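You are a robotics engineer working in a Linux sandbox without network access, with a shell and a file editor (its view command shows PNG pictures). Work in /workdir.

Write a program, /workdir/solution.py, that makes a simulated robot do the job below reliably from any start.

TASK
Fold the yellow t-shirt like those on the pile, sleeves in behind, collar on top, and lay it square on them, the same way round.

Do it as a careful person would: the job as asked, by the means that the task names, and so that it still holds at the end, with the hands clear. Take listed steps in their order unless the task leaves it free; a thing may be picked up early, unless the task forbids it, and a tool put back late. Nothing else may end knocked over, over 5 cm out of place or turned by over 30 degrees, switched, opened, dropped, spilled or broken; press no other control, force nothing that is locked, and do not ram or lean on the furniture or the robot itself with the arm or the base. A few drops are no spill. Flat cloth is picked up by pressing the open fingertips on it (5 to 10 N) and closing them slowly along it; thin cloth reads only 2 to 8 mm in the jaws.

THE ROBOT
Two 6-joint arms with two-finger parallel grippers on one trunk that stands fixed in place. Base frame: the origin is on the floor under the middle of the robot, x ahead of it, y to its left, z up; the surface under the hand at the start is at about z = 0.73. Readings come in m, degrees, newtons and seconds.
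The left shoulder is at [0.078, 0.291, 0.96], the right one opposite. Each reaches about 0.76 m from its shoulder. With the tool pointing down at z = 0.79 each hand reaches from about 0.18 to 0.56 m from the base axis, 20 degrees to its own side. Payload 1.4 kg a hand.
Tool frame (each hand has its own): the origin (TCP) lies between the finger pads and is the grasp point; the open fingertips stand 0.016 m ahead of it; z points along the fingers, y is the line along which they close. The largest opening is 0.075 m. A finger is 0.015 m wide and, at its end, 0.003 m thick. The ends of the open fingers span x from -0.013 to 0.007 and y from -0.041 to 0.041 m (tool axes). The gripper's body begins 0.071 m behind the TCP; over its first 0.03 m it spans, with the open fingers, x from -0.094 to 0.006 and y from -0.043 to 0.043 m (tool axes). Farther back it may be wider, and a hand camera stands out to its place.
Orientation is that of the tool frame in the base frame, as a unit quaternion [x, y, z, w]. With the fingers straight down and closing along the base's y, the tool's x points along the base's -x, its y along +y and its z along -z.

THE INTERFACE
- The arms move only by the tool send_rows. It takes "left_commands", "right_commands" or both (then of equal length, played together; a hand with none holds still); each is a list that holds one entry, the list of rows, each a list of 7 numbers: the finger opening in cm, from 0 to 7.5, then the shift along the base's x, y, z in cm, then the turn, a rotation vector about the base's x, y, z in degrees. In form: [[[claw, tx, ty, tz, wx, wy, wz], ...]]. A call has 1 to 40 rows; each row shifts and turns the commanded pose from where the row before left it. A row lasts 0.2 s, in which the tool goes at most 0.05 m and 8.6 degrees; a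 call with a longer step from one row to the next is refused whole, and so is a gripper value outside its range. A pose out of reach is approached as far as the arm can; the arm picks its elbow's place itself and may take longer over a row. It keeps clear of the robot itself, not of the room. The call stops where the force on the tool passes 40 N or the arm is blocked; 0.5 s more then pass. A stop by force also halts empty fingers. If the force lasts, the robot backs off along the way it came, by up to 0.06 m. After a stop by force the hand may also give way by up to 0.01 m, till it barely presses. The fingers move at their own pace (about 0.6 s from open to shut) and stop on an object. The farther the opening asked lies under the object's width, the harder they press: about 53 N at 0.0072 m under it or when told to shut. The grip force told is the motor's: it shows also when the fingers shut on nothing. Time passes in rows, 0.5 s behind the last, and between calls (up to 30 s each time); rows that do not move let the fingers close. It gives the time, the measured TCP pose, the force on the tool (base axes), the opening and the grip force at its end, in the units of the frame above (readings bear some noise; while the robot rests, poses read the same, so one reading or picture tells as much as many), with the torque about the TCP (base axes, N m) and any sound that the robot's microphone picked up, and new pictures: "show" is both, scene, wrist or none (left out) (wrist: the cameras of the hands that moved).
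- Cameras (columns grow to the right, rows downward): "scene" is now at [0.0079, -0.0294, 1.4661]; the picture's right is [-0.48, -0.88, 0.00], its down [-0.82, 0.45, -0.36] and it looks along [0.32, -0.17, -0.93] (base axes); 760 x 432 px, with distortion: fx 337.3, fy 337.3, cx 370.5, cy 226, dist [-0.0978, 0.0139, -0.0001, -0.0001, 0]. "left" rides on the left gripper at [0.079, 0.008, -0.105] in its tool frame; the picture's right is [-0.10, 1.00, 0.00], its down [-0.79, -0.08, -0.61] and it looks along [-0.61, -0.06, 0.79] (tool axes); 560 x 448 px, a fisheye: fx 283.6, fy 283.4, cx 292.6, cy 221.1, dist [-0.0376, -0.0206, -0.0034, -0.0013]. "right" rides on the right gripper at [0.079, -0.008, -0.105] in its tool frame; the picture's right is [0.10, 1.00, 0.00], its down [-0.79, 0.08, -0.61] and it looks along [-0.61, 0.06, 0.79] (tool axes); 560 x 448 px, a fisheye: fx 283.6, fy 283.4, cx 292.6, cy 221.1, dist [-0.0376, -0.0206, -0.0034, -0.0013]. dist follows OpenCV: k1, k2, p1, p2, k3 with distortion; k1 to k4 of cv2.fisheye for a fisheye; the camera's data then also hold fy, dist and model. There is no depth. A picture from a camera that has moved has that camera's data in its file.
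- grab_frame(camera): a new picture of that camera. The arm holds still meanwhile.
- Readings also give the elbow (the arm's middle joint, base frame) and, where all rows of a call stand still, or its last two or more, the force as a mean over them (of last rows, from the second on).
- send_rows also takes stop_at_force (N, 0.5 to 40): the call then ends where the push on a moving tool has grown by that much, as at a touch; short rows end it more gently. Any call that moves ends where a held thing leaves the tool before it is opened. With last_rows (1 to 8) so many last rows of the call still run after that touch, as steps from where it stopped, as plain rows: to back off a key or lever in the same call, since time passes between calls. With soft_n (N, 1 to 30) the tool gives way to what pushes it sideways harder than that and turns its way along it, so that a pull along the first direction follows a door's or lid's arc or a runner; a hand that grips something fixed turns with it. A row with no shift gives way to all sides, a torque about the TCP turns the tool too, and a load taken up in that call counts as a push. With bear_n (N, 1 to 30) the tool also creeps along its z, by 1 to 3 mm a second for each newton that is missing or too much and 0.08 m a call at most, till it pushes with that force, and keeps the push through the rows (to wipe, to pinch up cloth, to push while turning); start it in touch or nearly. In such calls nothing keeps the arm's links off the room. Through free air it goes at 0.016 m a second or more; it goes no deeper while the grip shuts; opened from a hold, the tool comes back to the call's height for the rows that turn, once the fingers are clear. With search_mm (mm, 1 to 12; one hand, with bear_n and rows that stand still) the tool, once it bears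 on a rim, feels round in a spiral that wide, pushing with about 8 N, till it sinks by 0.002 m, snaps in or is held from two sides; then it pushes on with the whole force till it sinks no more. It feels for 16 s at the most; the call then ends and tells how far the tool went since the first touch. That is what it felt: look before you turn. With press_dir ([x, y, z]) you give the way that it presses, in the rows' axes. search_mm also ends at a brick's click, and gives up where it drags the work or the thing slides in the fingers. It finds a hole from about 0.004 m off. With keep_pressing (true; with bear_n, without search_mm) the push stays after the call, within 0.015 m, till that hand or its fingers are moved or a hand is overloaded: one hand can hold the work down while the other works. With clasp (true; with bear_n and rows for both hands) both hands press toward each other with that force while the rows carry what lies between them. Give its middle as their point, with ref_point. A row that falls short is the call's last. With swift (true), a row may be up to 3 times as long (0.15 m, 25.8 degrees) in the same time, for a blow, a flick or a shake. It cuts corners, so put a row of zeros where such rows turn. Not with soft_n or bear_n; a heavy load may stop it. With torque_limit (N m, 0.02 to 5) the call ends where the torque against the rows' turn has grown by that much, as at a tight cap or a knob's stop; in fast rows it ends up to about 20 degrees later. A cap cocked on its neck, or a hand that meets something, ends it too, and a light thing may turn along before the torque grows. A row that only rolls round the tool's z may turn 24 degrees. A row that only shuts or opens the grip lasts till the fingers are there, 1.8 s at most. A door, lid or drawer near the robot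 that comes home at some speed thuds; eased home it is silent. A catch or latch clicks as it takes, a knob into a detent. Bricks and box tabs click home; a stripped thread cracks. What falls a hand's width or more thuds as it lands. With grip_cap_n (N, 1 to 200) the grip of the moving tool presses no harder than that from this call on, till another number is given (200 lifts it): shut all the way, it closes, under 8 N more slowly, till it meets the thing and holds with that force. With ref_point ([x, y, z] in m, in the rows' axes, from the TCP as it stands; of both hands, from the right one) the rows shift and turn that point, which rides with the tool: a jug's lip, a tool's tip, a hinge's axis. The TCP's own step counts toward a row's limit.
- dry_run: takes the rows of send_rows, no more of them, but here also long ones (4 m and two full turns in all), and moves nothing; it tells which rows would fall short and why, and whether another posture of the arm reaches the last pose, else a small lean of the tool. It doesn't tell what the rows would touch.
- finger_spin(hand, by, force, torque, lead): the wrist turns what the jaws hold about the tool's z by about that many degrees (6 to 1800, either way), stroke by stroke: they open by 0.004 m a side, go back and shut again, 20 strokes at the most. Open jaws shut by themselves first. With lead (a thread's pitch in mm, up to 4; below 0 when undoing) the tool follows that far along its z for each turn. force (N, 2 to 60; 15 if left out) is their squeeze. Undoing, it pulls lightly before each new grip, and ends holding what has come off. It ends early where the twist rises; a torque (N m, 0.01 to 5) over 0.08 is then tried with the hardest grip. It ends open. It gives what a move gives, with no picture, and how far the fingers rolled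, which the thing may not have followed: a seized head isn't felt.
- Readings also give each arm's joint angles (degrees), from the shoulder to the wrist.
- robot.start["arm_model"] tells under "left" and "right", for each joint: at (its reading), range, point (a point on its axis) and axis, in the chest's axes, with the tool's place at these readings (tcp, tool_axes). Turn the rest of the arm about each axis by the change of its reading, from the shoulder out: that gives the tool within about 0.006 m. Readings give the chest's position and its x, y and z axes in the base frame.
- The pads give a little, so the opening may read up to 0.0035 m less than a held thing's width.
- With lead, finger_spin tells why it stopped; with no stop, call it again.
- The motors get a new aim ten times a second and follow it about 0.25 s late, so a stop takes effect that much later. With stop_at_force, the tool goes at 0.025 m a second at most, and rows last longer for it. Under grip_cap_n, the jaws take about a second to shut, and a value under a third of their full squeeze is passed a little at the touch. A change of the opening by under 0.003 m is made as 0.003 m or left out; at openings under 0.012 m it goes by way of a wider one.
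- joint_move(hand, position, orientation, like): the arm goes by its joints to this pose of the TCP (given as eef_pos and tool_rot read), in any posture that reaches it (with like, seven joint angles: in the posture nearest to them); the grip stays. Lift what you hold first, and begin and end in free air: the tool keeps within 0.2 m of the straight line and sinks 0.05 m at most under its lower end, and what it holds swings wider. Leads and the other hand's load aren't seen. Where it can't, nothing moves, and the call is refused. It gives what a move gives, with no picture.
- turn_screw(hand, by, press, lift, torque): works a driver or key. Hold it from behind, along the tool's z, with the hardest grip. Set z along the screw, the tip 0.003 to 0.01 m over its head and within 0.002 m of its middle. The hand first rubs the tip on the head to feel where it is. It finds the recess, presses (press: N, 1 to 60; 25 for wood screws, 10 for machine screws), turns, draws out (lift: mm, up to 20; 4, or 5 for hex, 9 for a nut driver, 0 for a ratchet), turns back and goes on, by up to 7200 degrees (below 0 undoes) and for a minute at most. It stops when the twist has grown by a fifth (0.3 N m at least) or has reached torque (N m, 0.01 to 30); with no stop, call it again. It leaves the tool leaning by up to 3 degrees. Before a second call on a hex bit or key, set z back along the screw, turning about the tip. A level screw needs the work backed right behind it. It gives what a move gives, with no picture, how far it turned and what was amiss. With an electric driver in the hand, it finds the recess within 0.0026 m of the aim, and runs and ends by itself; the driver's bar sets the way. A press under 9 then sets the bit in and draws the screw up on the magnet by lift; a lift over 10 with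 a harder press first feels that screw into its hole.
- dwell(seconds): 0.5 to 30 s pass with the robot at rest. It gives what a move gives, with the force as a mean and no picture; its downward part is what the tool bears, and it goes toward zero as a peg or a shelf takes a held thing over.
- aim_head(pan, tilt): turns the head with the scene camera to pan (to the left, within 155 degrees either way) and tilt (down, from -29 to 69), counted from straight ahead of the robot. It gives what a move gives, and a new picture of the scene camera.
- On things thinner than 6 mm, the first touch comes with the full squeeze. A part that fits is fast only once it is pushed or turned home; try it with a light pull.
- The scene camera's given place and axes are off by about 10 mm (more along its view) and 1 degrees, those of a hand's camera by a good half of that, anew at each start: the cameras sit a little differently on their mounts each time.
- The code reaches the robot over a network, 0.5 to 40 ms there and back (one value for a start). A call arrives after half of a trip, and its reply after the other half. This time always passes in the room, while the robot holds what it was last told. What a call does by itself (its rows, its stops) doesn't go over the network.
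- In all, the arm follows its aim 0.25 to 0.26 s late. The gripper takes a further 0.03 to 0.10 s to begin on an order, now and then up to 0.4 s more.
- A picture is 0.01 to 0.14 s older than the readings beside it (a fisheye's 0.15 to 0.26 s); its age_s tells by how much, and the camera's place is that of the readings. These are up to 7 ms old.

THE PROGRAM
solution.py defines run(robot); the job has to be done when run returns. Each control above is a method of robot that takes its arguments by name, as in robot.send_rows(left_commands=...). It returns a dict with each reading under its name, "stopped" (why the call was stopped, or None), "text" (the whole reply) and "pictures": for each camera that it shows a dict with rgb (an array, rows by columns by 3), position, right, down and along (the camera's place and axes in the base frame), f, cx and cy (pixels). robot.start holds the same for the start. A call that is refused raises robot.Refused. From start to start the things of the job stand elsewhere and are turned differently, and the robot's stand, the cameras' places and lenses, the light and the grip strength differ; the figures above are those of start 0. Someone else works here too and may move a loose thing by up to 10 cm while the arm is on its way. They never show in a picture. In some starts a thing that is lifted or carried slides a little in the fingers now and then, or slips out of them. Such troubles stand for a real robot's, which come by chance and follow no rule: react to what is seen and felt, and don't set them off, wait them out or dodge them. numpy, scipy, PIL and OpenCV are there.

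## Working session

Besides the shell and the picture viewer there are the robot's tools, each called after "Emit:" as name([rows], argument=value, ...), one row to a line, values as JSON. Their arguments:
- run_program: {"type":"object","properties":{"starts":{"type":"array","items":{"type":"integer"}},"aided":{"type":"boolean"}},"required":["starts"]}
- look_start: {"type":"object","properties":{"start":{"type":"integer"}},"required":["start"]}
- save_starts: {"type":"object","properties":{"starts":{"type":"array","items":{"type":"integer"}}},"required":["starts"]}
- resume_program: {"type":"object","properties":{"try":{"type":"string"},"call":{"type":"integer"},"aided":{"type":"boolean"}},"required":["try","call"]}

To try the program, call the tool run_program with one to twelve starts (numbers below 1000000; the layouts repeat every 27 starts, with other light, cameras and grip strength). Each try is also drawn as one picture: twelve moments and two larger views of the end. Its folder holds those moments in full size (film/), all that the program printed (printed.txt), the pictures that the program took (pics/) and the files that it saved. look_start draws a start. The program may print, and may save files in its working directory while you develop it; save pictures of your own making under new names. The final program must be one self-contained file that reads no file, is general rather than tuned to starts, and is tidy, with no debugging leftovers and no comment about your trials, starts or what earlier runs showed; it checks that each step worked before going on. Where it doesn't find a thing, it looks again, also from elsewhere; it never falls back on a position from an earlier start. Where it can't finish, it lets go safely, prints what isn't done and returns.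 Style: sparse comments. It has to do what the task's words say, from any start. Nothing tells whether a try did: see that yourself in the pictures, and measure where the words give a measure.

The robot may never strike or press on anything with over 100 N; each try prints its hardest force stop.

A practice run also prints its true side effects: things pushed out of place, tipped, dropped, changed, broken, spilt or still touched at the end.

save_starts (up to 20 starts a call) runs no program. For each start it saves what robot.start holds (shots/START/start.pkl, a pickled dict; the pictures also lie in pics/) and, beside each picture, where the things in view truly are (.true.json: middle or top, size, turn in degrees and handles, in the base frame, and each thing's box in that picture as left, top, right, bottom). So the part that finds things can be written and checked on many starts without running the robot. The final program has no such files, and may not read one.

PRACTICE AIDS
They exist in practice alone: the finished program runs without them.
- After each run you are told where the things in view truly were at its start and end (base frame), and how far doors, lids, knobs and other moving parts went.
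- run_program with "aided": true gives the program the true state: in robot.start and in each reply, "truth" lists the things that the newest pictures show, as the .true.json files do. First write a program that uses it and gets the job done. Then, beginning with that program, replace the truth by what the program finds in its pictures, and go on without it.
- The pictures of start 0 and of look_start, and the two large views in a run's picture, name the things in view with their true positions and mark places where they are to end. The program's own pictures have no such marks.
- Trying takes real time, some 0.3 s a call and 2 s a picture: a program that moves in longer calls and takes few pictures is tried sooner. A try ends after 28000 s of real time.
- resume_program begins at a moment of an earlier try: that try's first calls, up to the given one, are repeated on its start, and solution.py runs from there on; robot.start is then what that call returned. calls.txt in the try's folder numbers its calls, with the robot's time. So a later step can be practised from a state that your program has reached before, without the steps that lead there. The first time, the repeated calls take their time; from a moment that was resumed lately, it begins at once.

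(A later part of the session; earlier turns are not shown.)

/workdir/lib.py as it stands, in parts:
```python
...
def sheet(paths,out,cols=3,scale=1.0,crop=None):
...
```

```bash
cd /workdir && cat exp.py && cat rep.py lib.py setlay.py fake.py
```

```text
def other(h): return 'left' if h == 'right' else 'right'

def route(b, stops, stiff=(1.5, 1, 1), guess=None):
    """stops: (tips, wish, options)"""
    way = []
    for tips, wish, k in stops:
        k = dict(k); claw = k.pop('claw', None)
        guess, bad, _ = b.room.postures(tips, wish, stiff, guess)
        if bad > 0.003: log('      posture', {h: (tips[h].round(3).tolist(), guess[h].round().tolist()) for h in tips}, 'bad %.3f' % bad, b.room.strain(tips, A([[guess[h] for h in tips]])).argmax())
        way.append({**{h: (tips[h], turn(guess[h]), claw) for h in tips}, **k})
    return way

def pinch(b, P, wish, opening, tag, z0=0.0, force=8, sweep=None):
    ang, bad, _ = b.room.postures(P, wish, (1.5, 1, 30))
    if bad > 0.003: log('      pinch posture bad', bad)
    def high(h, z):
        p = P[h] + UP * z; p[0] = min(p[0], b.room.wall - 0.07 - 0.8 * z); return p
    b.go(route(b, [({h: high(h, 0.11) + [0, 0.07 * SIDE[h] * (len(P) - 1), 0] for h in P}, ang, dict(claw=opening)), ({h: high(h, 0.06) for h in P}, ang, {}),
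                   ({h: P[h] + UP * (0.02 + z0) for h in P}, ang, {})], (1.5, 1, 10)), tag + ' over', show='wrist')
    off = {h: (b.cmd[h][0] - b.pose(h)[0]) * [0.6, 0.6, 0] for h in P}
    todo = list(P)
    for attempt in range(3):
        touch = {h: P[h] + off[h] + UP * 0.004 + turn(ang[h]).apply([-0.004 * attempt, 0, 0]) * [1, 1, 0] for h in todo}
        deep = {h: touch[h] - give(h, P[h], ang[h]) * (force + 3 * attempt) for h in todo}
        n = int((opening - 1.3) / 0.45)
        way = [{**{h: (touch[h], turn(ang[h])) for h in todo}, 'n': 2}, {**{h: (deep[h],) for h in todo}, 'n': 2}]
        sw = sweep or {h: 0 * UP for h in P}
        way += [{h: (deep[h] - UP * 0.0015 * (j % 2 == 0) + sw[h] * (1 - 1.3 / opening) * (j + 1) / n, None, opening - (opening - 1.3) * (j + 1) / n) for h in todo} for j in range(n)]
        way += [{h: (deep[h] - UP * 0.003 + sw[h], None, 0) for h in todo}]
        b.go(way, tag + ' shut')
        todo = [h for h in todo if b.gap(h) < 0.0022]
        if not todo: break
        b.go([{**{h: (deep[h], None, opening) for h in todo}, 'n': 3}, {**{h: (touch[h] + UP * 0.015,) for h in todo}, 'n': 2}], tag + ' again')
    return ang

def release(b, hands, out, tag, way=(), claw=3.0, show=None):
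    if way: b.go(way, tag + ' down', show=show)
    b.go([{**{h: (b.cmd[h][0] + out * 0.008 + UP * 0.002, None, claw) for h in hands}, 'n': 3},
          {**{h: (b.cmd[h][0] + out * 0.008 + UP * 0.03 - b.cmd[h][1].apply([0, 0, 0.025]),) for h in hands}, 'n': 3}], tag + ' free')

def park(b, tag, y=0.3):
    now = {h: angles_of(b.cmd[h][1]) for h in SIDE}
    mid = {h: A([np.clip(b.cmd[h][0][0], 0.26, b.room.wall - 0.17), b.cmd[h][0][1] + 0.08 * SIDE[h] * (abs(b.cmd[h][0][1]) < 0.25), max(0.86, b.cmd[h][0][2])]) for h in SIDE}
    b.go(route(b, [(mid, now, {})]) + [{h: (A([0.28, (y if h == 'left' else -0.3), 0.96]), turn((0, 0, 0))) for h in SIDE}], tag + ' park', show='scene')
    t = b.shirt(); log('   ', t['corners'], t['own_corners'], t['neck'], t['top_z'])

def fit_pose(model, seen):
    m, p = A(model), A(seen)[:, :2]; zm = (m - m.mean(0)) @ [1, 1j]; zp = (p - p.mean(0)) @ [1, 1j]
    a = np.degrees(np.angle((zp * zm.conj()).sum())); c = m.mean(0)
    return A([*p.mean(0), TABLE]) - unit(a) * c[0] - unit(a + 90) * c[1], a

def radial(h, p): return np.degrees(np.arctan2(p[1] - 0.3 * SIDE[h], p[0] - 0.06))



def points(b, near, z=0.735):
    c = b.last['pictures']['scene']
    P = blob(sample(c, cloth_mask(c['rgb']), GRID, z), near) + b.off
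    return np.c_[P, np.full(len(P), TABLE)]

def vee(p, a, w, tilt=28, lean=0, **k):
    return ({h: p + unit(a + 90) * w * SIDE[h] for h in SIDE}, {h: (a - 90 * SIDE[h], tilt, lean * SIDE[h]) for h in SIDE}, k)

U = {'far': 0.348, 'near': 0.025}
V = {'far': 0.092, 'near': 0.083}
TILT = {'far': 32, 'near': -5}

def set_grips(b, H, a, s):
    x = (H + unit(a + 90) * s * 0.09)[0]; c = unit(a)[0]
    U['near'] = float(np.clip((0.236 - x) / c, 0.025, 0.06)); U['far'] = float(np.clip((b.room.wall - 0.085 - x) / c, 0.32, 0.348))

def line(H, a, far, s, v, z, slack=0.0):
    role = {far: 'far', other(far): 'near'}
    tips = {h: H + unit(a) * (U[r] + (slack if r == 'far' else -slack)) + unit(a + 90) * s * (V[r] + v) + UP * z for h, r in role.items()}
    return tips, {h: (a, TILT[r], 0) for h, r in role.items()}

def line_cost(b, H, a, far, s, start=None):
    c = 0
    for (H_, a_, v, z, st) in [(*(start or (H, a)), 0, 0, (1.5, 1, 30)), (H, a, -0.14, 0.145, (1.5, 0.5, 0.5)), (H, a, 0, 0.012, (1.5, 1, 1))]:
        c += b.room.postures(*line(H_, a_, far, s, v, z), st)[2]
    return c

def plan(b, H, a):
    best = []; M = H + unit(a) * 0.19
    for s in (1, -1):
        for y in (-0.08, -0.05, -0.02, 0.01, 0.04, 0.07):
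            shift = y - M[1]
            if shift * s < 0.015 or shift * s > 0.2: continue
            for da in {0, -np.clip(a, -6, 6)}:
                a1 = a + da; H1 = M + A([np.clip(0.405 - M[0], 0, 0.25 * abs(shift)), shift, 0]) - unit(a1) * 0.19
                if shift * s < 0.015 + 0.17 * np.radians(abs(da)): continue
                set_grips(b, H, a, s); c1, f1 = min((line_cost(b, H1, a1, f, s, (H, a)), f) for f in SIDE)
                set_grips(b, H1, a1, -s); c2, f2 = min((line_cost(b, H1, a1, f, -s), f) for f in SIDE)
                C, ap = b.room.pile; edge = min(((C + unit(ap) * i + unit(ap + 90) * -0.095) - H1) @ unit(a1 + 90) for i in (-0.105, 0.105))
                best.append((c1 + c2 + 1000 * abs(shift) + 5 * abs(da) + 1e5 * max(0, 0.15 - edge), s, y, a1, f1, f2, H1))
    best.sort(key=lambda t: t[0]); log('plan', [(int(t[0]), *t[1:3], int(t[3]), *t[4:6]) for t in best[:3]])
    return best[0][1:]

def side(b, H0, a0, H, a, s, far, tag, top):
    set_grips(b, H0, a0, s)
    pinch(b, *line(H0, a0, far, s, 0, 0), 4.0, tag)
    p0 = line(H0, a0, far, s, 0, 0, 0.002)[0]
    tips, wish = line(H, a, far, s, -top, top, 0.002)
    def at(v, z, **k): return (*line(H, a, far, s, v, z, 0.002), k)
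    def rise(f, **k): return ({h: p0[h] + (tips[h] - p0[h]) * [f ** 1.3, f ** 1.3, f] for h in p0}, wish, k)
    way = route(b, [rise(0.2, n=3), rise(0.45, step=0.025), rise(0.7, step=0.025), rise(1, step=0.025),
                    at(-top + 0.012, top - 0.004, step=0.015), at(-top + 0.035, top - 0.022, step=0.02), at(-0.075, 0.085, step=0.02), at(-0.035, 0.045, step=0.02), at(-0.008, 0.02, step=0.015), at(0, 0.012, step=0.015)])
    b.go(way[:4], tag + ' up')
    release(b, SIDE, unit(a + 90) * s, tag, way[4:]); park(b, tag)

def strip(b):
    t = b.shirt(); o = t['own_corners']
    H0, a0 = fit_pose([(0, 0.1505), (0, -0.1505), (0.385, 0)], [o[0], o[1], t['neck']])
    b.off = np.zeros(2); P = points(b, H0 + unit(a0) * 0.2) - H0; u, v = P @ unit(a0), P @ unit(a0 + 90)
    b.off = (unit(a0) * (0.397 - np.percentile(u, 99.9)) - unit(a0 + 90) * (v.max() + v.min()) / 2)[:2]; log('off', b.off)
    s, y, a, f1, f2, H = plan(b, H0, a0)
    side(b, H0, a0, H, a, s, f1, 'op1', 0.15)
    t = b.shirt(); o = t['own_corners']
    H, a = fit_pose([(0, -s * 0.1505), (0.305, -s * 0.23), (0.385, 0)], [o[(1 + s) // 2], o[2 if s > 0 else 3], t['neck']])
    side(b, H, a, H, a, -s, f2, 'op2', 0.145)
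    return a

def measure(b, a, rows, z=0.745):
    """Neck-based frame; middle and width of the cloth at these distances from the neck."""
    N = A([*b.shirt()['neck'][:2], TABLE]); P = points(b, N - unit(a) * 0.1, z) - N
    u, v = P @ unit(a), P @ unit(a + 90); out = []
    for r in rows:
        w = v[abs(u + r) < 0.01]
        out.append((N - unit(a) * r + unit(a + 90) * (w.max() + w.min()) / 2, w.max() - w.min()) if len(w) else (N - unit(a) * r, 0))
    log('measure', [round(o[1], 3) for o in out], round(-u.min(), 3))
    return out

def tuck(b, G, a, w, lift, run, tag):
    e = unit(a); run = min(run, (G[0] - 0.222 - abs(w * e[1])) / e[0])
    pinch(b, *vee(G, a, w)[:2], 4.0, tag)
    def at(u, z, **k): return vee(G + e * u + UP * z, a, w, **k)
    way = route(b, [at(0, 0.03, n=3), at(0.005, lift, step=0.02), at(-0.02, lift - 0.01, step=0.015), at(-run + 0.03, 0.05, step=0.02), at(-run, 0.02, step=0.015)])
    b.go(way[:2], tag + ' up', show='both')
    release(b, SIDE, -e, tag, way[2:]); park(b, tag, 0.35)

def halve(b, a, k):
    (G1, w1), (G2, w2), (G3, w3) = measure(b, a, [0.295 if k != 3 else 0.27, 0.19, 0.05])
    d = G3 - G1; a = np.degrees(np.arctan2(d[1], d[0]))
    if k == 4:
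        for u in np.arange(-0.15, 0.15, 0.025):
            P, wish, _ = vee(G2 + unit(a) * u, a, w2 / 2 - 0.008); ang = b.room.postures(P, wish)[0]
            b.go([{h: (P[h] + UP * 0.035, turn(ang[h]), 1.0) for h in P}, {**{h: (P[h] - give(h, P[h], ang[h]) * 8,) for h in P}, 'n': 3}, {**{h: (P[h] + UP * 0.035,) for h in P}, 'n': 2}], 'press')
        park(b, 'press', 0.35)
    if k in (2, 3):
        tuck(b, G1, a, w1 / 2 - 0.022, *[(0.105, 0.08), (0.13, 0.105)][k - 2], 'op3a')
        (G2, w2), = measure(b, a, [0.185])
    tuck(b, G2, a, min(w2 / 2 - 0.022, 0.07), *[(0.15, 0.15), (0.12, 0.185), (0.115, 0.11), (0.09, 0.085), (0.215, 0.19), (0.08, 0.12)][k], 'op3')
    return a

def gather(b, E, out, wish, tag, depth=0.035, margin=0.018, force=4):
    """One finger comes down depth inside the edge points E, the other sweeps in from outside."""
    g0 = (depth + margin) * 100
    def tip(h, g): return E[h] + out[h] * (g / 200 - depth)
    ang = b.room.postures({h: tip(h, g0) + UP * 0.004 for h in E}, wish, (3, 1, 30))[0]
    b.go(route(b, [({h: tip(h, g0) + UP * 0.11 + [0, 0.05 * SIDE[h], 0] for h in E}, ang, dict(claw=g0))], (3, 1, 3)) + [{h: (tip(h, g0) + UP * 0.045, turn(ang[h])) for h in E}], tag + ' over', show='wrist')
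    off = {h: (b.cmd[h][0] - b.pose(h)[0]) * [0.6, 0.6, 0] + UP * 0.004 for h in E}
    press = {h: off[h] - give(h, E[h], ang[h]) * force for h in E}
    way = [{**{h: (tip(h, g0) + off[h],) for h in E}, 'n': 3}, {**{h: (tip(h, g0) + press[h],) for h in E}, 'n': 2}]
    b.go(way, tag + ' press', show='wrist'); way = []
    n = int((g0 - 1.5) / 0.5)
    for j in range(1, n + 1):
        g = g0 - (g0 - 1.5) * j / n
        way.append({h: (tip(h, g) + press[h], None, g) for h in E})
    way.append({h: (tip(h, 0.6) + press[h], None, 0) for h in E})
    if not b.go(way, tag + ' shut', show='wrist'): b.go([{h: (b.cmd[h][0], None, 0) for h in E}], tag + ' shut2')

def stack(b, a, k):
    (G, w), = measure(b, a, [0.045 if k == 0 else 0.025]); e, n = unit(a), unit(a + 90)
    if k == 0:
        gather(b, {h: G + n * SIDE[h] * w / 2 for h in SIDE}, {h: n * SIDE[h] for h in SIDE}, {h: (a, 15, 0) for h in SIDE}, 'op4', 0.032)
        w = w / 2 - 0.029; back = 0.057
        def two(p, aa, tilt, **kk): return ({h: p + unit(aa + 90) * w * SIDE[h] for h in SIDE}, {h: (aa, tilt, 0) for h in SIDE}, kk)
    else:
        w = min(w / 2 - 0.016, 0.075); G = G + e * 0.015
        gather(b, {h: G + n * SIDE[h] * w for h in SIDE}, {h: e for h in SIDE}, vee(G, a, w)[1], 'op4', 0.04, 0.016)
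        G = G - e * 0.037; back = 0.059
        def two(p, aa, tilt, **kk): return vee(p, aa, w, 33, **kk)
    C, ap = b.room.pile; e2 = unit(ap); S = (1, 0.5, 0.5); end = 0.1 - back; L = 0.2 - back
    d = (C + e2 * end - unit(ap + 90) * w - A([0.06, -0.3, 0])) * [1, 1, 0]; short = d * max(0, 1 - 0.725 / np.linalg.norm(d)); log('short', short)
    def on(u, z, tilt, **kk): return two(C - short + e2 * u + UP * (0.041 + z), ap, tilt, **kk)
    top = G - e * 0.08 + UP * (L + 0.075); there = C - short - e2 * 0.085 + UP * (L + 0.075)
    b.go(route(b, [two(G + UP * 0.04 - e * 0.008, a, 20, n=3), two(G - e * 0.06 + UP * 0.13, a, 40, step=0.025), two(top, a, 55, step=0.025)], S), 'op4 up', show='both')
    b.go(route(b, [two(top + (there - top) * f, a + (ap - a) * f, 55, step=0.025) for f in (0.33, 0.66, 1)] + [on(-0.085, L + 0.025, 55, n=2), on(-0.08, L - 0.005, 55, step=0.015), on(-0.04, L - 0.035, 45, step=0.02), on(end - 0.03, 0.06, 30, step=0.02), on(end, 0.022, 20, step=0.015)], S), 'op4 down', show='both')
    def free(hands):
        out = {h: unit(ap + 90) * SIDE[h] if k == 0 else e2 for h in hands}
        b.go([{**{h: (b.cmd[h][0] + out[h] * 0.022 - UP * 0.008, None, 5.0) for h in hands}, 'n': 4}, {**{h: (b.cmd[h][0] + out[h] * 0.03 + UP * 0.045,) for h in hands}, 'n': 3}], 'op4 free')
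    if short.any():
        free(['right'])
        b.go([{'right': (b.cmd['right'][0] + A([-0.05, -0.2, 0.06]),)}], 'op4 short', show='scene')
        b.go([{'left': (b.cmd['left'][0] + short,), 'step': 0.012}], 'op4 drag')
        free(['left'])
    else: free(SIDE)
    b.go(route(b, [({h: b.cmd[h][0] + UP * 0.05 + [-0.02, 0, 0] for h in SIDE}, {h: angles_of(b.cmd[h][1]) for h in SIDE}, {})]) + [{'right': (A([0.3, -0.15, 0.96]), turn((20, 20, 0))), 'left': (A([0.33, 0.3, 0.98]), turn((0, 0, 0)))}], 'back')
    b.go([{'right': (A([0.3, -0.35, 0.96]), turn((0, 0, 0))), 'left': (A([0.26, 0.0, 0.98]), turn((-50, 0, 0)))}], 'away', show='scene')
    t = b.shirt(); log('   ', t['corners'], t['own_corners'], t['neck'], t['top_z'])

LAYOUT = {385.8: (0, {'C': [0.394, 0.407], 'ap': -6.0, 'wall': 0.64, 'left': 0.6989999999999998, 'H': [0.206, -0.016], 'a': -1.263}), 405.7: (2, {'C': [0.376, 0.347], 'ap': 5.0, 'wall': 0.64, 'left': 0.6989999999999998, 'H': [0.198, -0.066], 'a': 1.562}), 401.1: (3, {'C': [0.468, 0.353], 'ap': 6.0, 'wall': 0.64, 'left': 0.6989999999999998, 'H': [0.204, 0.002], 'a': 2.305}), 345.0: (12, {'C': [0.388, 0.383], 'ap': 23.0, 'wall': 0.64, 'left': 0.6989999999999998, 'H': [0.22, 0.021], 'a': 1.562}), 411.5: (1, {'C': [0.321, 0.321], 'ap': 8.0, 'wall': 0.69, 'left': 0.6489999999999999, 'H': [0.261, -0.021], 'a': -3.863}), 416.2: (11, {'C': [0.512, 0.317], 'ap': -14.0, 'wall': 0.74, 'left': 0.6479999999999999, 'H': [0.288, -0.096], 'a': 6.636}), 422.0: (10, {'C': [0.316, 0.335], 'ap': 11.0, 'wall': 0.64, 'left': 0.6489999999999999, 'H': [0.202, -0.034], 'a': -4.324}), 387.5: (4, {'C': [0.356, 0.284], 'ap': -13.0, 'wall': 0.6910000000000001, 'left': 0.5989999999999999, 'H': [0.177, -0.131], 'a': 2.751}), 328.8: (2, {'C': [0.529, 0.25], 'ap': 16.0, 'wall': 0.69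, 'left': 0.5989999999999999, 'H': [0.252, -0.13], 'a': 8.803}), 357.4: (13, {'C': [0.346, 0.38], 'ap': 16.0, 'wall': 0.6910000000000001, 'left': 0.6989999999999998, 'H': [0.256, -0.013], 'a': 1.56}), 383.5: (0, {'C': [0.381, 0.391], 'ap': -25.0, 'wall': 0.69, 'left': 0.6989999999999998, 'H': [0.18, -0.062], 'a': 1.562}), 356.9: (5, {'C': [0.376, 0.265], 'ap': 27.0, 'wall': 0.64, 'left': 0.5989999999999999, 'H': [0.198, -0.08], 'a': -11.091})}
def run(robot):
    b = Bot(robot); k, L = LAYOUT[round(robot.start['pictures']['scene']['f'], 2)]
    b.room = Room(L['wall'], L['left'], (A([*L['C'], TABLE]), L['ap']))
    robot.aim_head(pan=0, tilt=69)
    b.go([{h: (A([0.28, 0.35 * SIDE[h], 0.96]), turn((0, 0, 0))) for h in SIDE}], 'start', show='scene')
    stack(b, halve(b, strip(b), k % 10), k // 10)
import sys,re,glob
from look import *
run=sys.argv[1]; S=sys.argv[2].split(',')
for s in S:
    L=open(f'runs/{run}_start{s}/log.txt').read().split('\n'); out=[]; last=''
    for l in L:
        if l.startswith('    !'):
            m=re.search(r'(left|right).*?(limit at 40|other arm|robot.s body|leant on something, up to \d+|joint \d|blocked|stretch|left the tool|slid)',l); e='!%s:%s'%(last,(m[1][0]+' '+m[2][-12:]) if m else l[5:60])
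            if e not in out: out.append(e)
        elif re.search(r' r\d+ t',l):
            last=l[:10].strip()
            if 'shut' in last: out.append(last[:3]+' '+','.join(re.findall(r'g ([\d.]+/\d+)',l)))
    print(s,' | '.join(out))
for tag in sys.argv[3:]:
    P=[(glob.glob(f'runs/{run}_start{s}/p*_{tag}_scene.png') or sorted(glob.glob(f'runs/{run}_start{s}/p*scene.png')))[-1] for s in S]
    if tag=='away': tops(P,f'v/{tag}.png',4,x=(0.16,0.68),y=(0.12,0.64),res=0.0016,z=0.775,g=False)
    else: tops(P,f'v/{tag}.png',4,x=(0.17,0.69),y=(-0.28,0.24),res=0.0016,g=False)
import numpy as np, cv2, json, pickle
from PIL import Image
def project(cam, P):
    P=np.asarray(P,float); d=P-np.asarray(cam['position'])
    x=d@np.asarray(cam['right']); y=d@np.asarray(cam['down']); z=d@np.asarray(cam['along'])
    k=cam['dist']
    if cam['model']=='fisheye':
        r=np.hypot(x,y)+1e-12; th=np.arctan2(r,z); t2=th*th
        td=th*(1+t2*(k[0]+t2*(k[1]+t2*(k[2]+t2*k[3])))); u=td*x/r; v=td*y/r; ok=th<1.2
    else:
        zz=np.maximum(z,1e-6); a=x/zz; b=y/zz; r2=a*a+b*b; s=1+r2*(k[0]+r2*(k[1]+r2*k[4]))
        u=a*s+2*k[2]*a*b+k[3]*(r2+2*a*a); v=b*s+k[2]*(r2+2*b*b)+2*k[3]*a*b; ok=(z>0)&(r2<3.5)
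    return np.where(ok,cam['f']*u+cam['cx'],-9), np.where(ok,cam['fy']*v+cam['cy'],-9)
def topview(cam,z=0.732,x=(0.1,0.8),y=(-0.5,0.7),res=0.001):
    X,Y=np.meshgrid(np.arange(x[1],x[0],-res),np.arange(y[1],y[0],-res),indexing='ij')
    u,v=project(cam,np.stack([X,Y,np.full_like(X,z)],-1))
    return cv2.remap(np.ascontiguousarray(cam['rgb']),u.astype('f4'),v.astype('f4'),cv2.INTER_CUBIC)
def grid(im,x,y,res,step=0.05):
    im=im.copy()
    for gx in np.arange(np.ceil(x[0]/step),x[1]/step)*step:
        r=int(round((x[1]-gx)/res)); im[min(r,im.shape[0]-1),::6]=(255,0,255); cv2.putText(im,'%.2f'%gx,(0,r),0,0.4,(255,0,0))
    for gy in np.arange(np.ceil(y[0]/step),y[1]/step)*step:
        c=int(round((y[1]-gy)/res)); im[::6,min(c,im.shape[1]-1)]=(255,0,255); cv2.putText(im,'%.2f'%gy,(c,12),0,0.35,(255,0,0))
    return im
def load(p):
    c=json.load(open(p+'.json')); c['rgb']=np.array(Image.open(p+'.png').convert('RGB')); return c
def ray(cam,u,v):
    p=np.array([[[u,v]]],float); K=np.array([[cam['f'],0,cam['cx']],[0,cam['fy'],cam['cy']],[0,0,1]])
    if cam['model']=='fisheye': q=cv2.fisheye.undistortPoints(p,K,np.array(cam['dist'],float))[0,0]
    else: q=cv2.undistortPoints(p,K,np.array(cam['dist'],float))[0,0]
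    d=q[0]*np.array(cam['right'])+q[1]*np.array(cam['down'])+np.array(cam['along']); return d/np.linalg.norm(d)
def sheet(paths,out,cols=3,scale=1.0,crop=None):
    from PIL import ImageDraw
    ims=[]
    for p in paths:
        im=Image.open(p).convert('RGB')
        if crop and 'scene' in p or crop and 'film' in p: im=im.crop(crop)
        im=im.resize((int(im.width*scale),int(im.height*scale)),Image.BICUBIC); ImageDraw.Draw(im).text((3,3),p.split('/')[-1],fill='red'); ims.append(im)
    w=max(i.width for i in ims);h=max(i.height for i in ims)
    W=Image.new('RGB',(w*cols,h*((len(ims)+cols-1)//cols)))
    for i,im in enumerate(ims): W.paste(im,(i%cols*w,i//cols*h))
    W.save(out)
import sys,re,reach,pickle
V={}
for a in sys.argv[1:]:
    s,k=map(int,a.split(':')); st=pickle.load(open(f'shots/{s}/start.pkl','rb'))
    V[round(st['pictures']['scene']['f'],2)]=(k,{n:(v.round(3).tolist() if hasattr(v,'tolist') else v) for n,v in reach.layout(s%27).items()})
assert len(V)==len(sys.argv)-1
t=re.sub(r'(?m)^LAYOUT = .*$','LAYOUT = %r'%V,open('exp.py').read()); open('exp.py','w').write(t)
import pickle, json, sys, glob, os, time, numpy as np
from scipy.spatial.transform import Rotation as Rot
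import solution as S, lib
class Fake:
    class Refused(Exception): pass
    def __init__(s,n):
        s.start=pickle.load(open(f'/workdir/shots/{n}/start.pkl','rb')); s.start['truth']=[t for f in glob.glob(f'/workdir/shots/{n}/pics/*.true.json') for t in json.load(open(f))['things']]; s.st=dict(s.start); s.st['text']=''; s.st['pictures']={'scene':__import__('lib').load('/workdir/runs/010_start8/p09_op3_park_scene')}
    def aim_head(s,**k): return s.st
    def grab_frame(s,**k): return s.st
    def send_rows(s,**k):
        st=dict(s.st)
        for h in ('left','right'):
            if h+'_commands' in k:
                p=np.array(st[h+'_eef_pos']);R=Rot.from_quat(st[h+'_tool_rot']); rows=k[h+'_commands'][0]
                assert len(rows)<=40
                for r in rows:
                    assert np.linalg.norm(r[1:4])<=5 and np.linalg.norm(r[4:])<=8.6 and 0<=r[0]<=7.5,r
                    p=p+np.array(r[1:4])/100;R=Rot.from_rotvec(r[4:],degrees=True)*R
                st[h+'_eef_pos']=p.round(5).tolist();st[h+'_tool_rot']=R.as_quat().tolist(); st[h+'_finger_gap']=max(0.003,r[0]/100)
        st['time']+=0.5+0.2*len(rows); s.st=st; return st
if __name__=='__main__':
    os.chdir('/tmp')
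    for n in sys.argv[1:]:
        if os.path.exists('log.txt'): os.remove('log.txt')
        t=time.time(); S.run(Fake(int(n))); L=open('log.txt').read().split('\n')
        print(n,'cpu %.1f'%(time.time()-t),*[l[:170] for l in L if l.startswith('plan') or 'posture' in l][:2],sep=' | ')
```

View /workdir/start0/pics/000_scene.png

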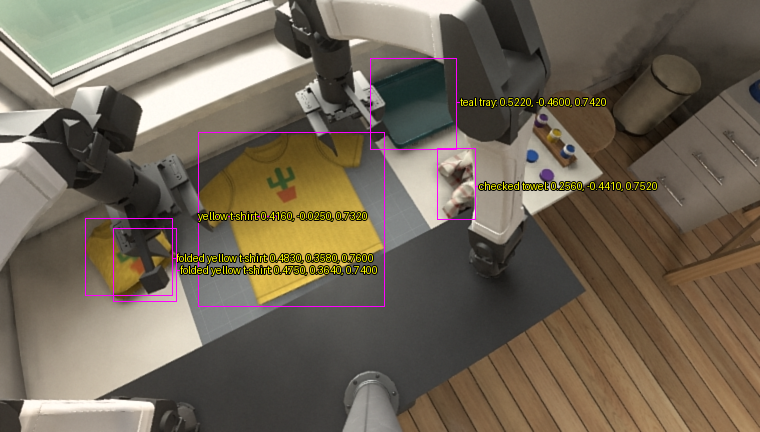

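```bash
cd /workdir && ls runs/018_start14 runs/018_start9 && cat look.py && cat runs/018_start14/log.txt | cut -c1-220 && python3 -c "
import lib,glob
for s in (9,14):
    P=sorted(glob.glob(f'runs/018_start{s}/p*op3*.png'))+sorted(glob.glob(f'runs/018_start{s}/p*op4*.png'))
    print(P)
"
```

```text
runs/018_start14:
calls.txt
film
film.png
log.txt
p01_start_scene.json
p01_start_scene.png
p02_op1_over_left.json
p02_op1_over_left.png
p02_op1_over_right.json
p02_op1_over_right.png
p03_op1_park_scene.json
p03_op1_park_scene.png
p04_op2_over_left.json
p04_op2_over_left.png
p04_op2_over_right.json
p04_op2_over_right.png
p05_op2_park_scene.json
p05_op2_park_scene.png
p06_op3_over_left.json
p06_op3_over_left.png
p06_op3_over_right.json
p06_op3_over_right.png
p07_op3_up_left.json
p07_op3_up_left.png
p07_op3_up_right.json
p07_op3_up_right.png
p07_op3_up_scene.json
p07_op3_up_scene.png
p08_op3_park_scene.json
p08_op3_park_scene.png
p09_op4_over_left.json
p09_op4_over_left.png
p09_op4_over_right.json
p09_op4_over_right.png
p10_op4_press_left.json
p10_op4_press_left.png
p10_op4_press_right.json
p10_op4_press_right.png
p11_op4_shut_left.json
p11_op4_shut_left.png
p11_op4_shut_right.json
p11_op4_shut_right.png
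p12_op4_up_left.json
p12_op4_up_left.png
p12_op4_up_right.json
p12_op4_up_right.png
p12_op4_up_scene.json
p12_op4_up_scene.png
p13_op4_down_left.json
p13_op4_down_left.png
p13_op4_down_right.json
p13_op4_down_right.png
p13_op4_down_scene.json
p13_op4_down_scene.png
p14_away_scene.json
p14_away_scene.png
pics
printed.txt
solution.py

runs/018_start9:
calls.txt
film
film.png
log.txt
p01_start_scene.json
p01_start_scene.png
p02_op1_over_left.json
p02_op1_over_left.png
p02_op1_over_right.json
p02_op1_over_right.png
p03_op1_park_scene.json
p03_op1_park_scene.png
p04_op2_over_left.json
p04_op2_over_left.png
p04_op2_over_right.json
p04_op2_over_right.png
p05_op2_park_scene.json
p05_op2_park_scene.png
p06_op3a_over_left.json
p06_op3a_over_left.png
p06_op3a_over_right.json
p06_op3a_over_right.png
p07_op3a_up_left.json
p07_op3a_up_left.png
p07_op3a_up_right.json
p07_op3a_up_right.png
p07_op3a_up_scene.json
p07_op3a_up_scene.png
p08_op3a_park_scene.json
p08_op3a_park_scene.png
p09_op3_over_left.json
p09_op3_over_left.png
p09_op3_over_right.json
p09_op3_over_right.png
p10_op3_up_left.json
p10_op3_up_left.png
p10_op3_up_right.json
p10_op3_up_right.png
p10_op3_up_scene.json
p10_op3_up_scene.png
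p11_op3_park_scene.json
p11_op3_park_scene.png
p12_op4_over_left.json
p12_op4_over_left.png
p12_op4_over_right.json
p12_op4_over_right.png
p13_op4_press_left.json
p13_op4_press_left.png
p13_op4_press_right.json
p13_op4_press_right.png
p14_op4_shut_left.json
p14_op4_shut_left.png
p14_op4_shut_right.json
p14_op4_shut_right.png
p15_op4_up_left.json
p15_op4_up_left.png
p15_op4_up_right.json
p15_op4_up_right.png
p15_op4_up_scene.json
p15_op4_up_scene.png
p16_op4_down_left.json
p16_op4_down_left.png
p16_op4_down_right.json
p16_op4_down_right.png
p16_op4_down_scene.json
p16_op4_down_scene.png
p17_op4_short_scene.json
p17_op4_short_scene.png
p18_away_scene.json
p18_away_scene.png
pics
printed.txt
solution.py
import sys,glob
from lib import *
def tops(paths,out,cols=3,x=(0.14,0.68),y=(-0.28,0.28),res=0.001,z=0.735,g=True):
    ims=[]
    for p in paths:
        im=topview(load(p[:-4]),z,x,y,res); m=np.percentile(im,97); im=np.clip((im/m)**0.8*235,0,255).astype('u1')
        if g: im=grid(im,x,y,res,0.1)
        cv2.putText(im,p.split('/')[-2][9:]+' '+p.split('/')[-1][:-4],(40,im.shape[0]-8),0,0.5,(255,255,255)); ims.append(im)
    while len(ims)%cols: ims.append(ims[0]*0)
    Image.fromarray(np.vstack([np.hstack(ims[i:i+cols]) for i in range(0,len(ims),cols)])).save(out)
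start      r6 t3.2 | l 0.281 0.348 0.956 (0 0 0) e[ 1 -2 -4] Fz 1 g 74.9/0 | r 0.285 -0.349 0.960 (0 0 0) e[5 1 0] Fz 0 g 74.9/0
off [-0.02229638 -0.00939074]
plan [(261, 1, -0.02, 0, 'left', 'right'), (264, 1, -0.02, 1, 'left', 'right'), (278, 1, 0.01, 0, 'left', 'right')]
op1 over   r86 t20.7 | l 0.529 0.038 0.761 (2 26 0) e[ 4 -2 11] Fz 0 g 40.0/0 | r 0.234 0.018 0.752 (3 -15 0) e[-2 -5  2] Fz -1 g 40.0/0
op1 shut   r126 t24.0 | l 0.529 0.039 0.738 (3 32 -3) e[ 29 -15  42] Fz 10 g 4.0/18 | r 0.236 0.026 0.734 (3 -16 1) e[ 1  8 20] Fz 6 g 3.6/10
op1 up     r165 t26.9 | l 0.536 -0.071 0.863 (-1 34 -9) e[ -3   7 -17] Fz -1 g 4.0/18 | r 0.249 -0.085 0.877 (0 -4 3) e[ 4  2 -3] Fz -1 g 3.6/10
op1 down   r195 t30.1 | l 0.539 0.065 0.742 (0 31 -1) e[ 0 -7  0] Fz 2 g 4.0/18 | r 0.249 0.062 0.747 (0 -9 0) e[ 3 -1  5] Fz 1 g 3.6/9
op1 free   r209 t31.8 | l 0.527 0.080 0.789 (0 30 0) e[ 1 -1 -5] Fz -1 g 29.9/0 | r 0.250 0.067 0.789 (0 -11 0) e[ 0 -3 -7] Fz -2 g 29.9/0
op1 park   r213 t34.6 | l 0.285 0.300 0.961 (0 0 0) e[5 0 1] Fz 1 g 29.9/0 | r 0.279 -0.298 0.957 (0 0 0) e[-1  2 -3] Fz -1 g 29.9/0
    [[0.189, -0.154, 0.738], [0.493, -0.242, 0.733], [0.557, 0.081, 0.743], [0.199, 0.071, 0.742]] [[0.201, 0.011, 0.732], [0.189, -0.154, 0.738], [0.493, -0.242, 0.733], [0.493, -0.005, 0.731]] [0.572, -0.013, 0.732] 0.
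op2 over   r220 t38.3 | l 0.236 -0.086 0.752 (0 -15 0) e[0 3 2] Fz 1 g 38.9/0 | r 0.538 -0.103 0.759 (0 29 0) e[1 0 9] Fz 2 g 40.0/0
op2 shut   r243 t41.6 | l 0.234 -0.089 0.736 (0 -17 -2) e[ 2 -8 27] Fz 9 g 4.0/16 | r 0.540 -0.105 0.735 (-1 36 1) e[30 10 39] Fz 10 g 3.2/14
op2 up     r269 t44.9 | l 0.240 0.051 0.873 (0 -4 0) e[ 3 -5 -2] Fz -0 g 4.0/16 | r 0.540 0.042 0.877 (0 35 3) e[-1  1  2] Fz -2 g 3.2/13
op2 down   r297 t48.1 | l 0.235 -0.089 0.746 (-1 -13 -1) e[1 0 4] Fz 1 g 4.0/16 | r 0.539 -0.098 0.741 (-1 31 0) e[ 0  6 -1] Fz 0 g 3.2/14
op2 free   r311 t49.8 | l 0.237 -0.093 0.787 (-1 -14 0) e[-3  4 -9] Fz -2 g 29.9/0 | r 0.528 -0.110 0.789 (-1 32 0) e[ 3  2 -5] Fz -1 g 30.2/0
op2 park   r315 t52.9 | l 0.282 0.299 0.957 (0 0 0) e[ 2 -1 -3] Fz -0 g 29.9/0 | r 0.282 -0.300 0.958 (0 0 0) e[ 2  0 -2] Fz -0 g 30.2/0
    [[0.198, -0.101, 0.736], [0.553, -0.115, 0.748], [0.551, 0.074, 0.738], [0.197, 0.061, 0.732]] [[0.199, 0.005, 0.732], [0.204, -0.035, 0.732], [0.514, -0.006, 0.738], [0.495, -0.014, 0.731]] [0.561, -0.028, 0.732] 0.
measure [np.float64(0.158), np.float64(0.164), np.float64(0.188)] 0.368
op3 over   r324 t57.2 | l 0.377 0.040 0.758 (-91 28 0) e[ 5 -1  8] Fz 1 g 38.9/0 | r 0.374 -0.079 0.756 (89 28 0) e[4 1 6] Fz 2 g 39.2/0
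op3 shut   r356 t61.0 | l 0.373 0.037 0.738 (-91 31 3) e[ 20 -18  28] Fz 11 g 4.3/54 | r 0.368 -0.077 0.735 (88 31 -2) e[17 14 22] Fz 11 g 6.8/18
op3 up     r385 t63.6 | l 0.373 0.042 0.873 (-91 27 -1) e[-4  2 -7] Fz -2 g 4.3/54 | r 0.371 -0.079 0.872 (88 28 1) e[-4  0 -8] Fz -2 g 6.5/17
op3 down   r416 t67.5 | l 0.231 0.041 0.755 (-91 29 -2) e[ 6 -2  5] Fz 2 g 4.3/54 | r 0.229 -0.075 0.754 (90 28 4) e[7 2 4] Fz 2 g 6.5/18
op3 free   r428 t69.2 | l 0.216 0.060 0.797 (-91 27 -4) e[-2  4 -5] Fz -2 g 29.5/0 | r 0.214 -0.091 0.798 (89 27 6) e[-3 -3 -4] Fz -2 g 29.5/0
op3 park   r434 t73.0 | l 0.278 0.349 0.960 (0 0 0) e[-2 -1  0] Fz -0 g 29.5/0 | r 0.278 -0.299 0.960 (0 0 0) e[-2  1  0] Fz -2 g 29.5/0
    [[0.217, -0.1, 0.748], [0.39, -0.118, 0.742], [0.383, 0.094, 0.734], [0.223, 0.066, 0.741]] [[0.276, 0.01, 0.731], [0.29, -0.038, 0.731], [0.364, -0.003, 0.738], [0.341, 0.002, 0.731]] [0.403, -0.017, 0.732] 0.766
measure [np.float64(0.208)] 0.192
op4 over   r440 t75.9 | l 0.358 0.088 0.777 (0 14 0) e[-2  5  2] Fz 1 g 50.0/0 | r 0.351 -0.113 0.775 (-1 14 0) e[-5 -2  0] Fz 1 g 50.0/0
op4 press  r453 t78.0 | l 0.365 0.081 0.737 (0 16 -1) e[10 -5 11] Fz 7 g 50.0/0 | r 0.359 -0.107 0.735 (-1 15 1) e[7 6 8] Fz 4 g 50.0/0
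op4 shut   r482 t80.8 | l 0.362 0.063 0.737 (-1 16 -1) e[ 9 -1 11] Fz 5 g 4.3/12 | r 0.359 -0.089 0.735 (-1 16 1) e[7 2 8] Fz 5 g 4.0/16
short [0. 0. 0.]
op4 up     r512 t84.2 | l 0.281 0.063 0.943 (-2 53 -7) e[ 1 -1 -5] Fz -1 g 4.0/11 | r 0.274 -0.087 0.941 (0 53 7) e[-2  0 -7] Fz -0 g 3.6/16
      posture {'left': ([0.336, 0.495, 0.948], [-25.0, 55.0, 0.0]), 'right': ([0.272, 0.359, 0.948], [-18.0, 43.0, 57.0])} bad 0.005 18
op4 down   r554 t89.6 | l 0.320 0.391 0.944 (-18 54 0) e[-132  -50  151] Fz -1 g 4.0/11 | r 0.274 0.237 0.952 (-6 54 21) e[-115  -68  159] Fz 0 g 3.6/15
    ! right hand out of reach, approached as far as the arm can: row 14 (row 14: the arm would meet the other arm; short by 0.008 m and 3.0 degrees)
op4 free   r584 t92.4 | l 0.334 0.418 0.990 (-18 54 0) e[1 0 0] Fz -2 g 49.7/0 | r 0.261 0.214 0.983 (-6 53 20) e[  0   4 -14] Fz -0 g 50.4/0
back       r589 t93.5 | l 0.315 0.419 1.037 (-19 54 -1) e[-15 119  57] Fz -3 g 49.7/0 | r 0.244 0.214 1.030 (-3 53 22) e[-56 364  70] Fz -3 g 50.4/0
    ! right hand out of reach, approached as far as the arm can: row 2 (row 2: the arm would meet the other arm; short by 0.004 m and 0.0 degrees)
away       r594 t97.0 | l 0.261 0.006 0.987 (-50 1 0) e[1 6 7] Fz -2 g 49.7/0 | r 0.296 -0.348 0.968 (0 0 1) e[-4  2  8] Fz -2 g 50.4/0
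    ! left hand out of reach, approached as far as the arm can: row 15 (row 15: joint 4 at its end (1 is at the shoulder); short by 0.004 m and 1.0 degrees)
    [[0.259, 0.163, 0.741], [0.374, 0.407, 0.778], [0.305, 0.416, 0.794], [0.196, 0.218, 0.741]] [[0.297, 0.273, 0.731], [0.277, 0.228, 0.731], [0.348, 0.212, 0.732], [0.369, 0.372, 0.786]] [0.357, 0.296, 0.757] 0.817
['runs/018_start9/p06_op3a_over_left.png', 'runs/018_start9/p06_op3a_over_right.png', 'runs/018_start9/p07_op3a_up_left.png', 'runs/018_start9/p07_op3a_up_right.png', 'runs/018_start9/p07_op3a_up_scene.png', 'runs/018_start9/p08_op3a_park_scene.png', 'runs/018_start9/p09_op3_over_left.png', 'runs/018_start9/p09_op3_over_right.png', 'runs/018_start9/p10_op3_up_left.png', 'runs/018_start9/p10_op3_up_right.png', 'runs/018_start9/p10_op3_up_scene.png', 'runs/018_start9/p11_op3_park_scene.png', 'runs/018_start9/p12_op4_over_left.png', 'runs/018_start9/p12_op4_over_right.png', 'runs/018_start9/p13_op4_press_left.png', 'runs/018_start9/p13_op4_press_right.png', 'runs/018_start9/p14_op4_shut_left.png', 'runs/018_start9/p14_op4_shut_right.png', 'runs/018_start9/p15_op4_up_left.png', 'runs/018_start9/p15_op4_up_right.png', 'runs/018_start9/p15_op4_up_scene.png', 'runs/018_start9/p16_op4_down_left.png', 'runs/018_start9/p16_op4_down_right.png', 'runs/018_start9/p16_op4_down_scene.png', 'runs/018_start9/p17_op4_short_scene.png']
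['runs/018_start14/p06_op3_over_left.png', 'runs/018_start14/p06_op3_over_right.png', 'runs/018_start14/p07_op3_up_left.png', 'runs/018_start14/p07_op3_up_right.png', 'runs/018_start14/p07_op3_up_scene.png', 'runs/018_start14/p08_op3_park_scene.png', 'runs/018_start14/p09_op4_over_left.png', 'runs/018_start14/p09_op4_over_right.png', 'runs/018_start14/p10_op4_press_left.png', 'runs/018_start14/p10_op4_press_right.png', 'runs/018_start14/p11_op4_shut_left.png', 'runs/018_start14/p11_op4_shut_right.png', 'runs/018_start14/p12_op4_up_left.png', 'runs/018_start14/p12_op4_up_right.png', 'runs/018_start14/p12_op4_up_scene.png', 'runs/018_start14/p13_op4_down_left.png', 'runs/018_start14/p13_op4_down_right.png', 'runs/018_start14/p13_op4_down_scene.png']
```

```bash
cd /workdir && python3 -c "
import lib,glob
s=14
P=[f'runs/018_start{s}/'+n+'.png' for n in ['p05_op2_park_scene','p07_op3_up_scene','p08_op3_park_scene','p12_op4_up_scene','p13_op4_down_scene','p14_away_scene']]
lib.sheet(P,'v/a.png',3,1.5,(130,60,560,360))
P=[f'runs/018_start{s}/'+n+'.png' for n in ['p07_op3_up_left','p09_op4_over_left','p10_op4_press_left','p11_op4_shut_left','p12_op4_up_left','p13_op4_down_left']]
lib.sheet(P,'v/b.png',3,1.0)
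"
```

```text
(no output)
```

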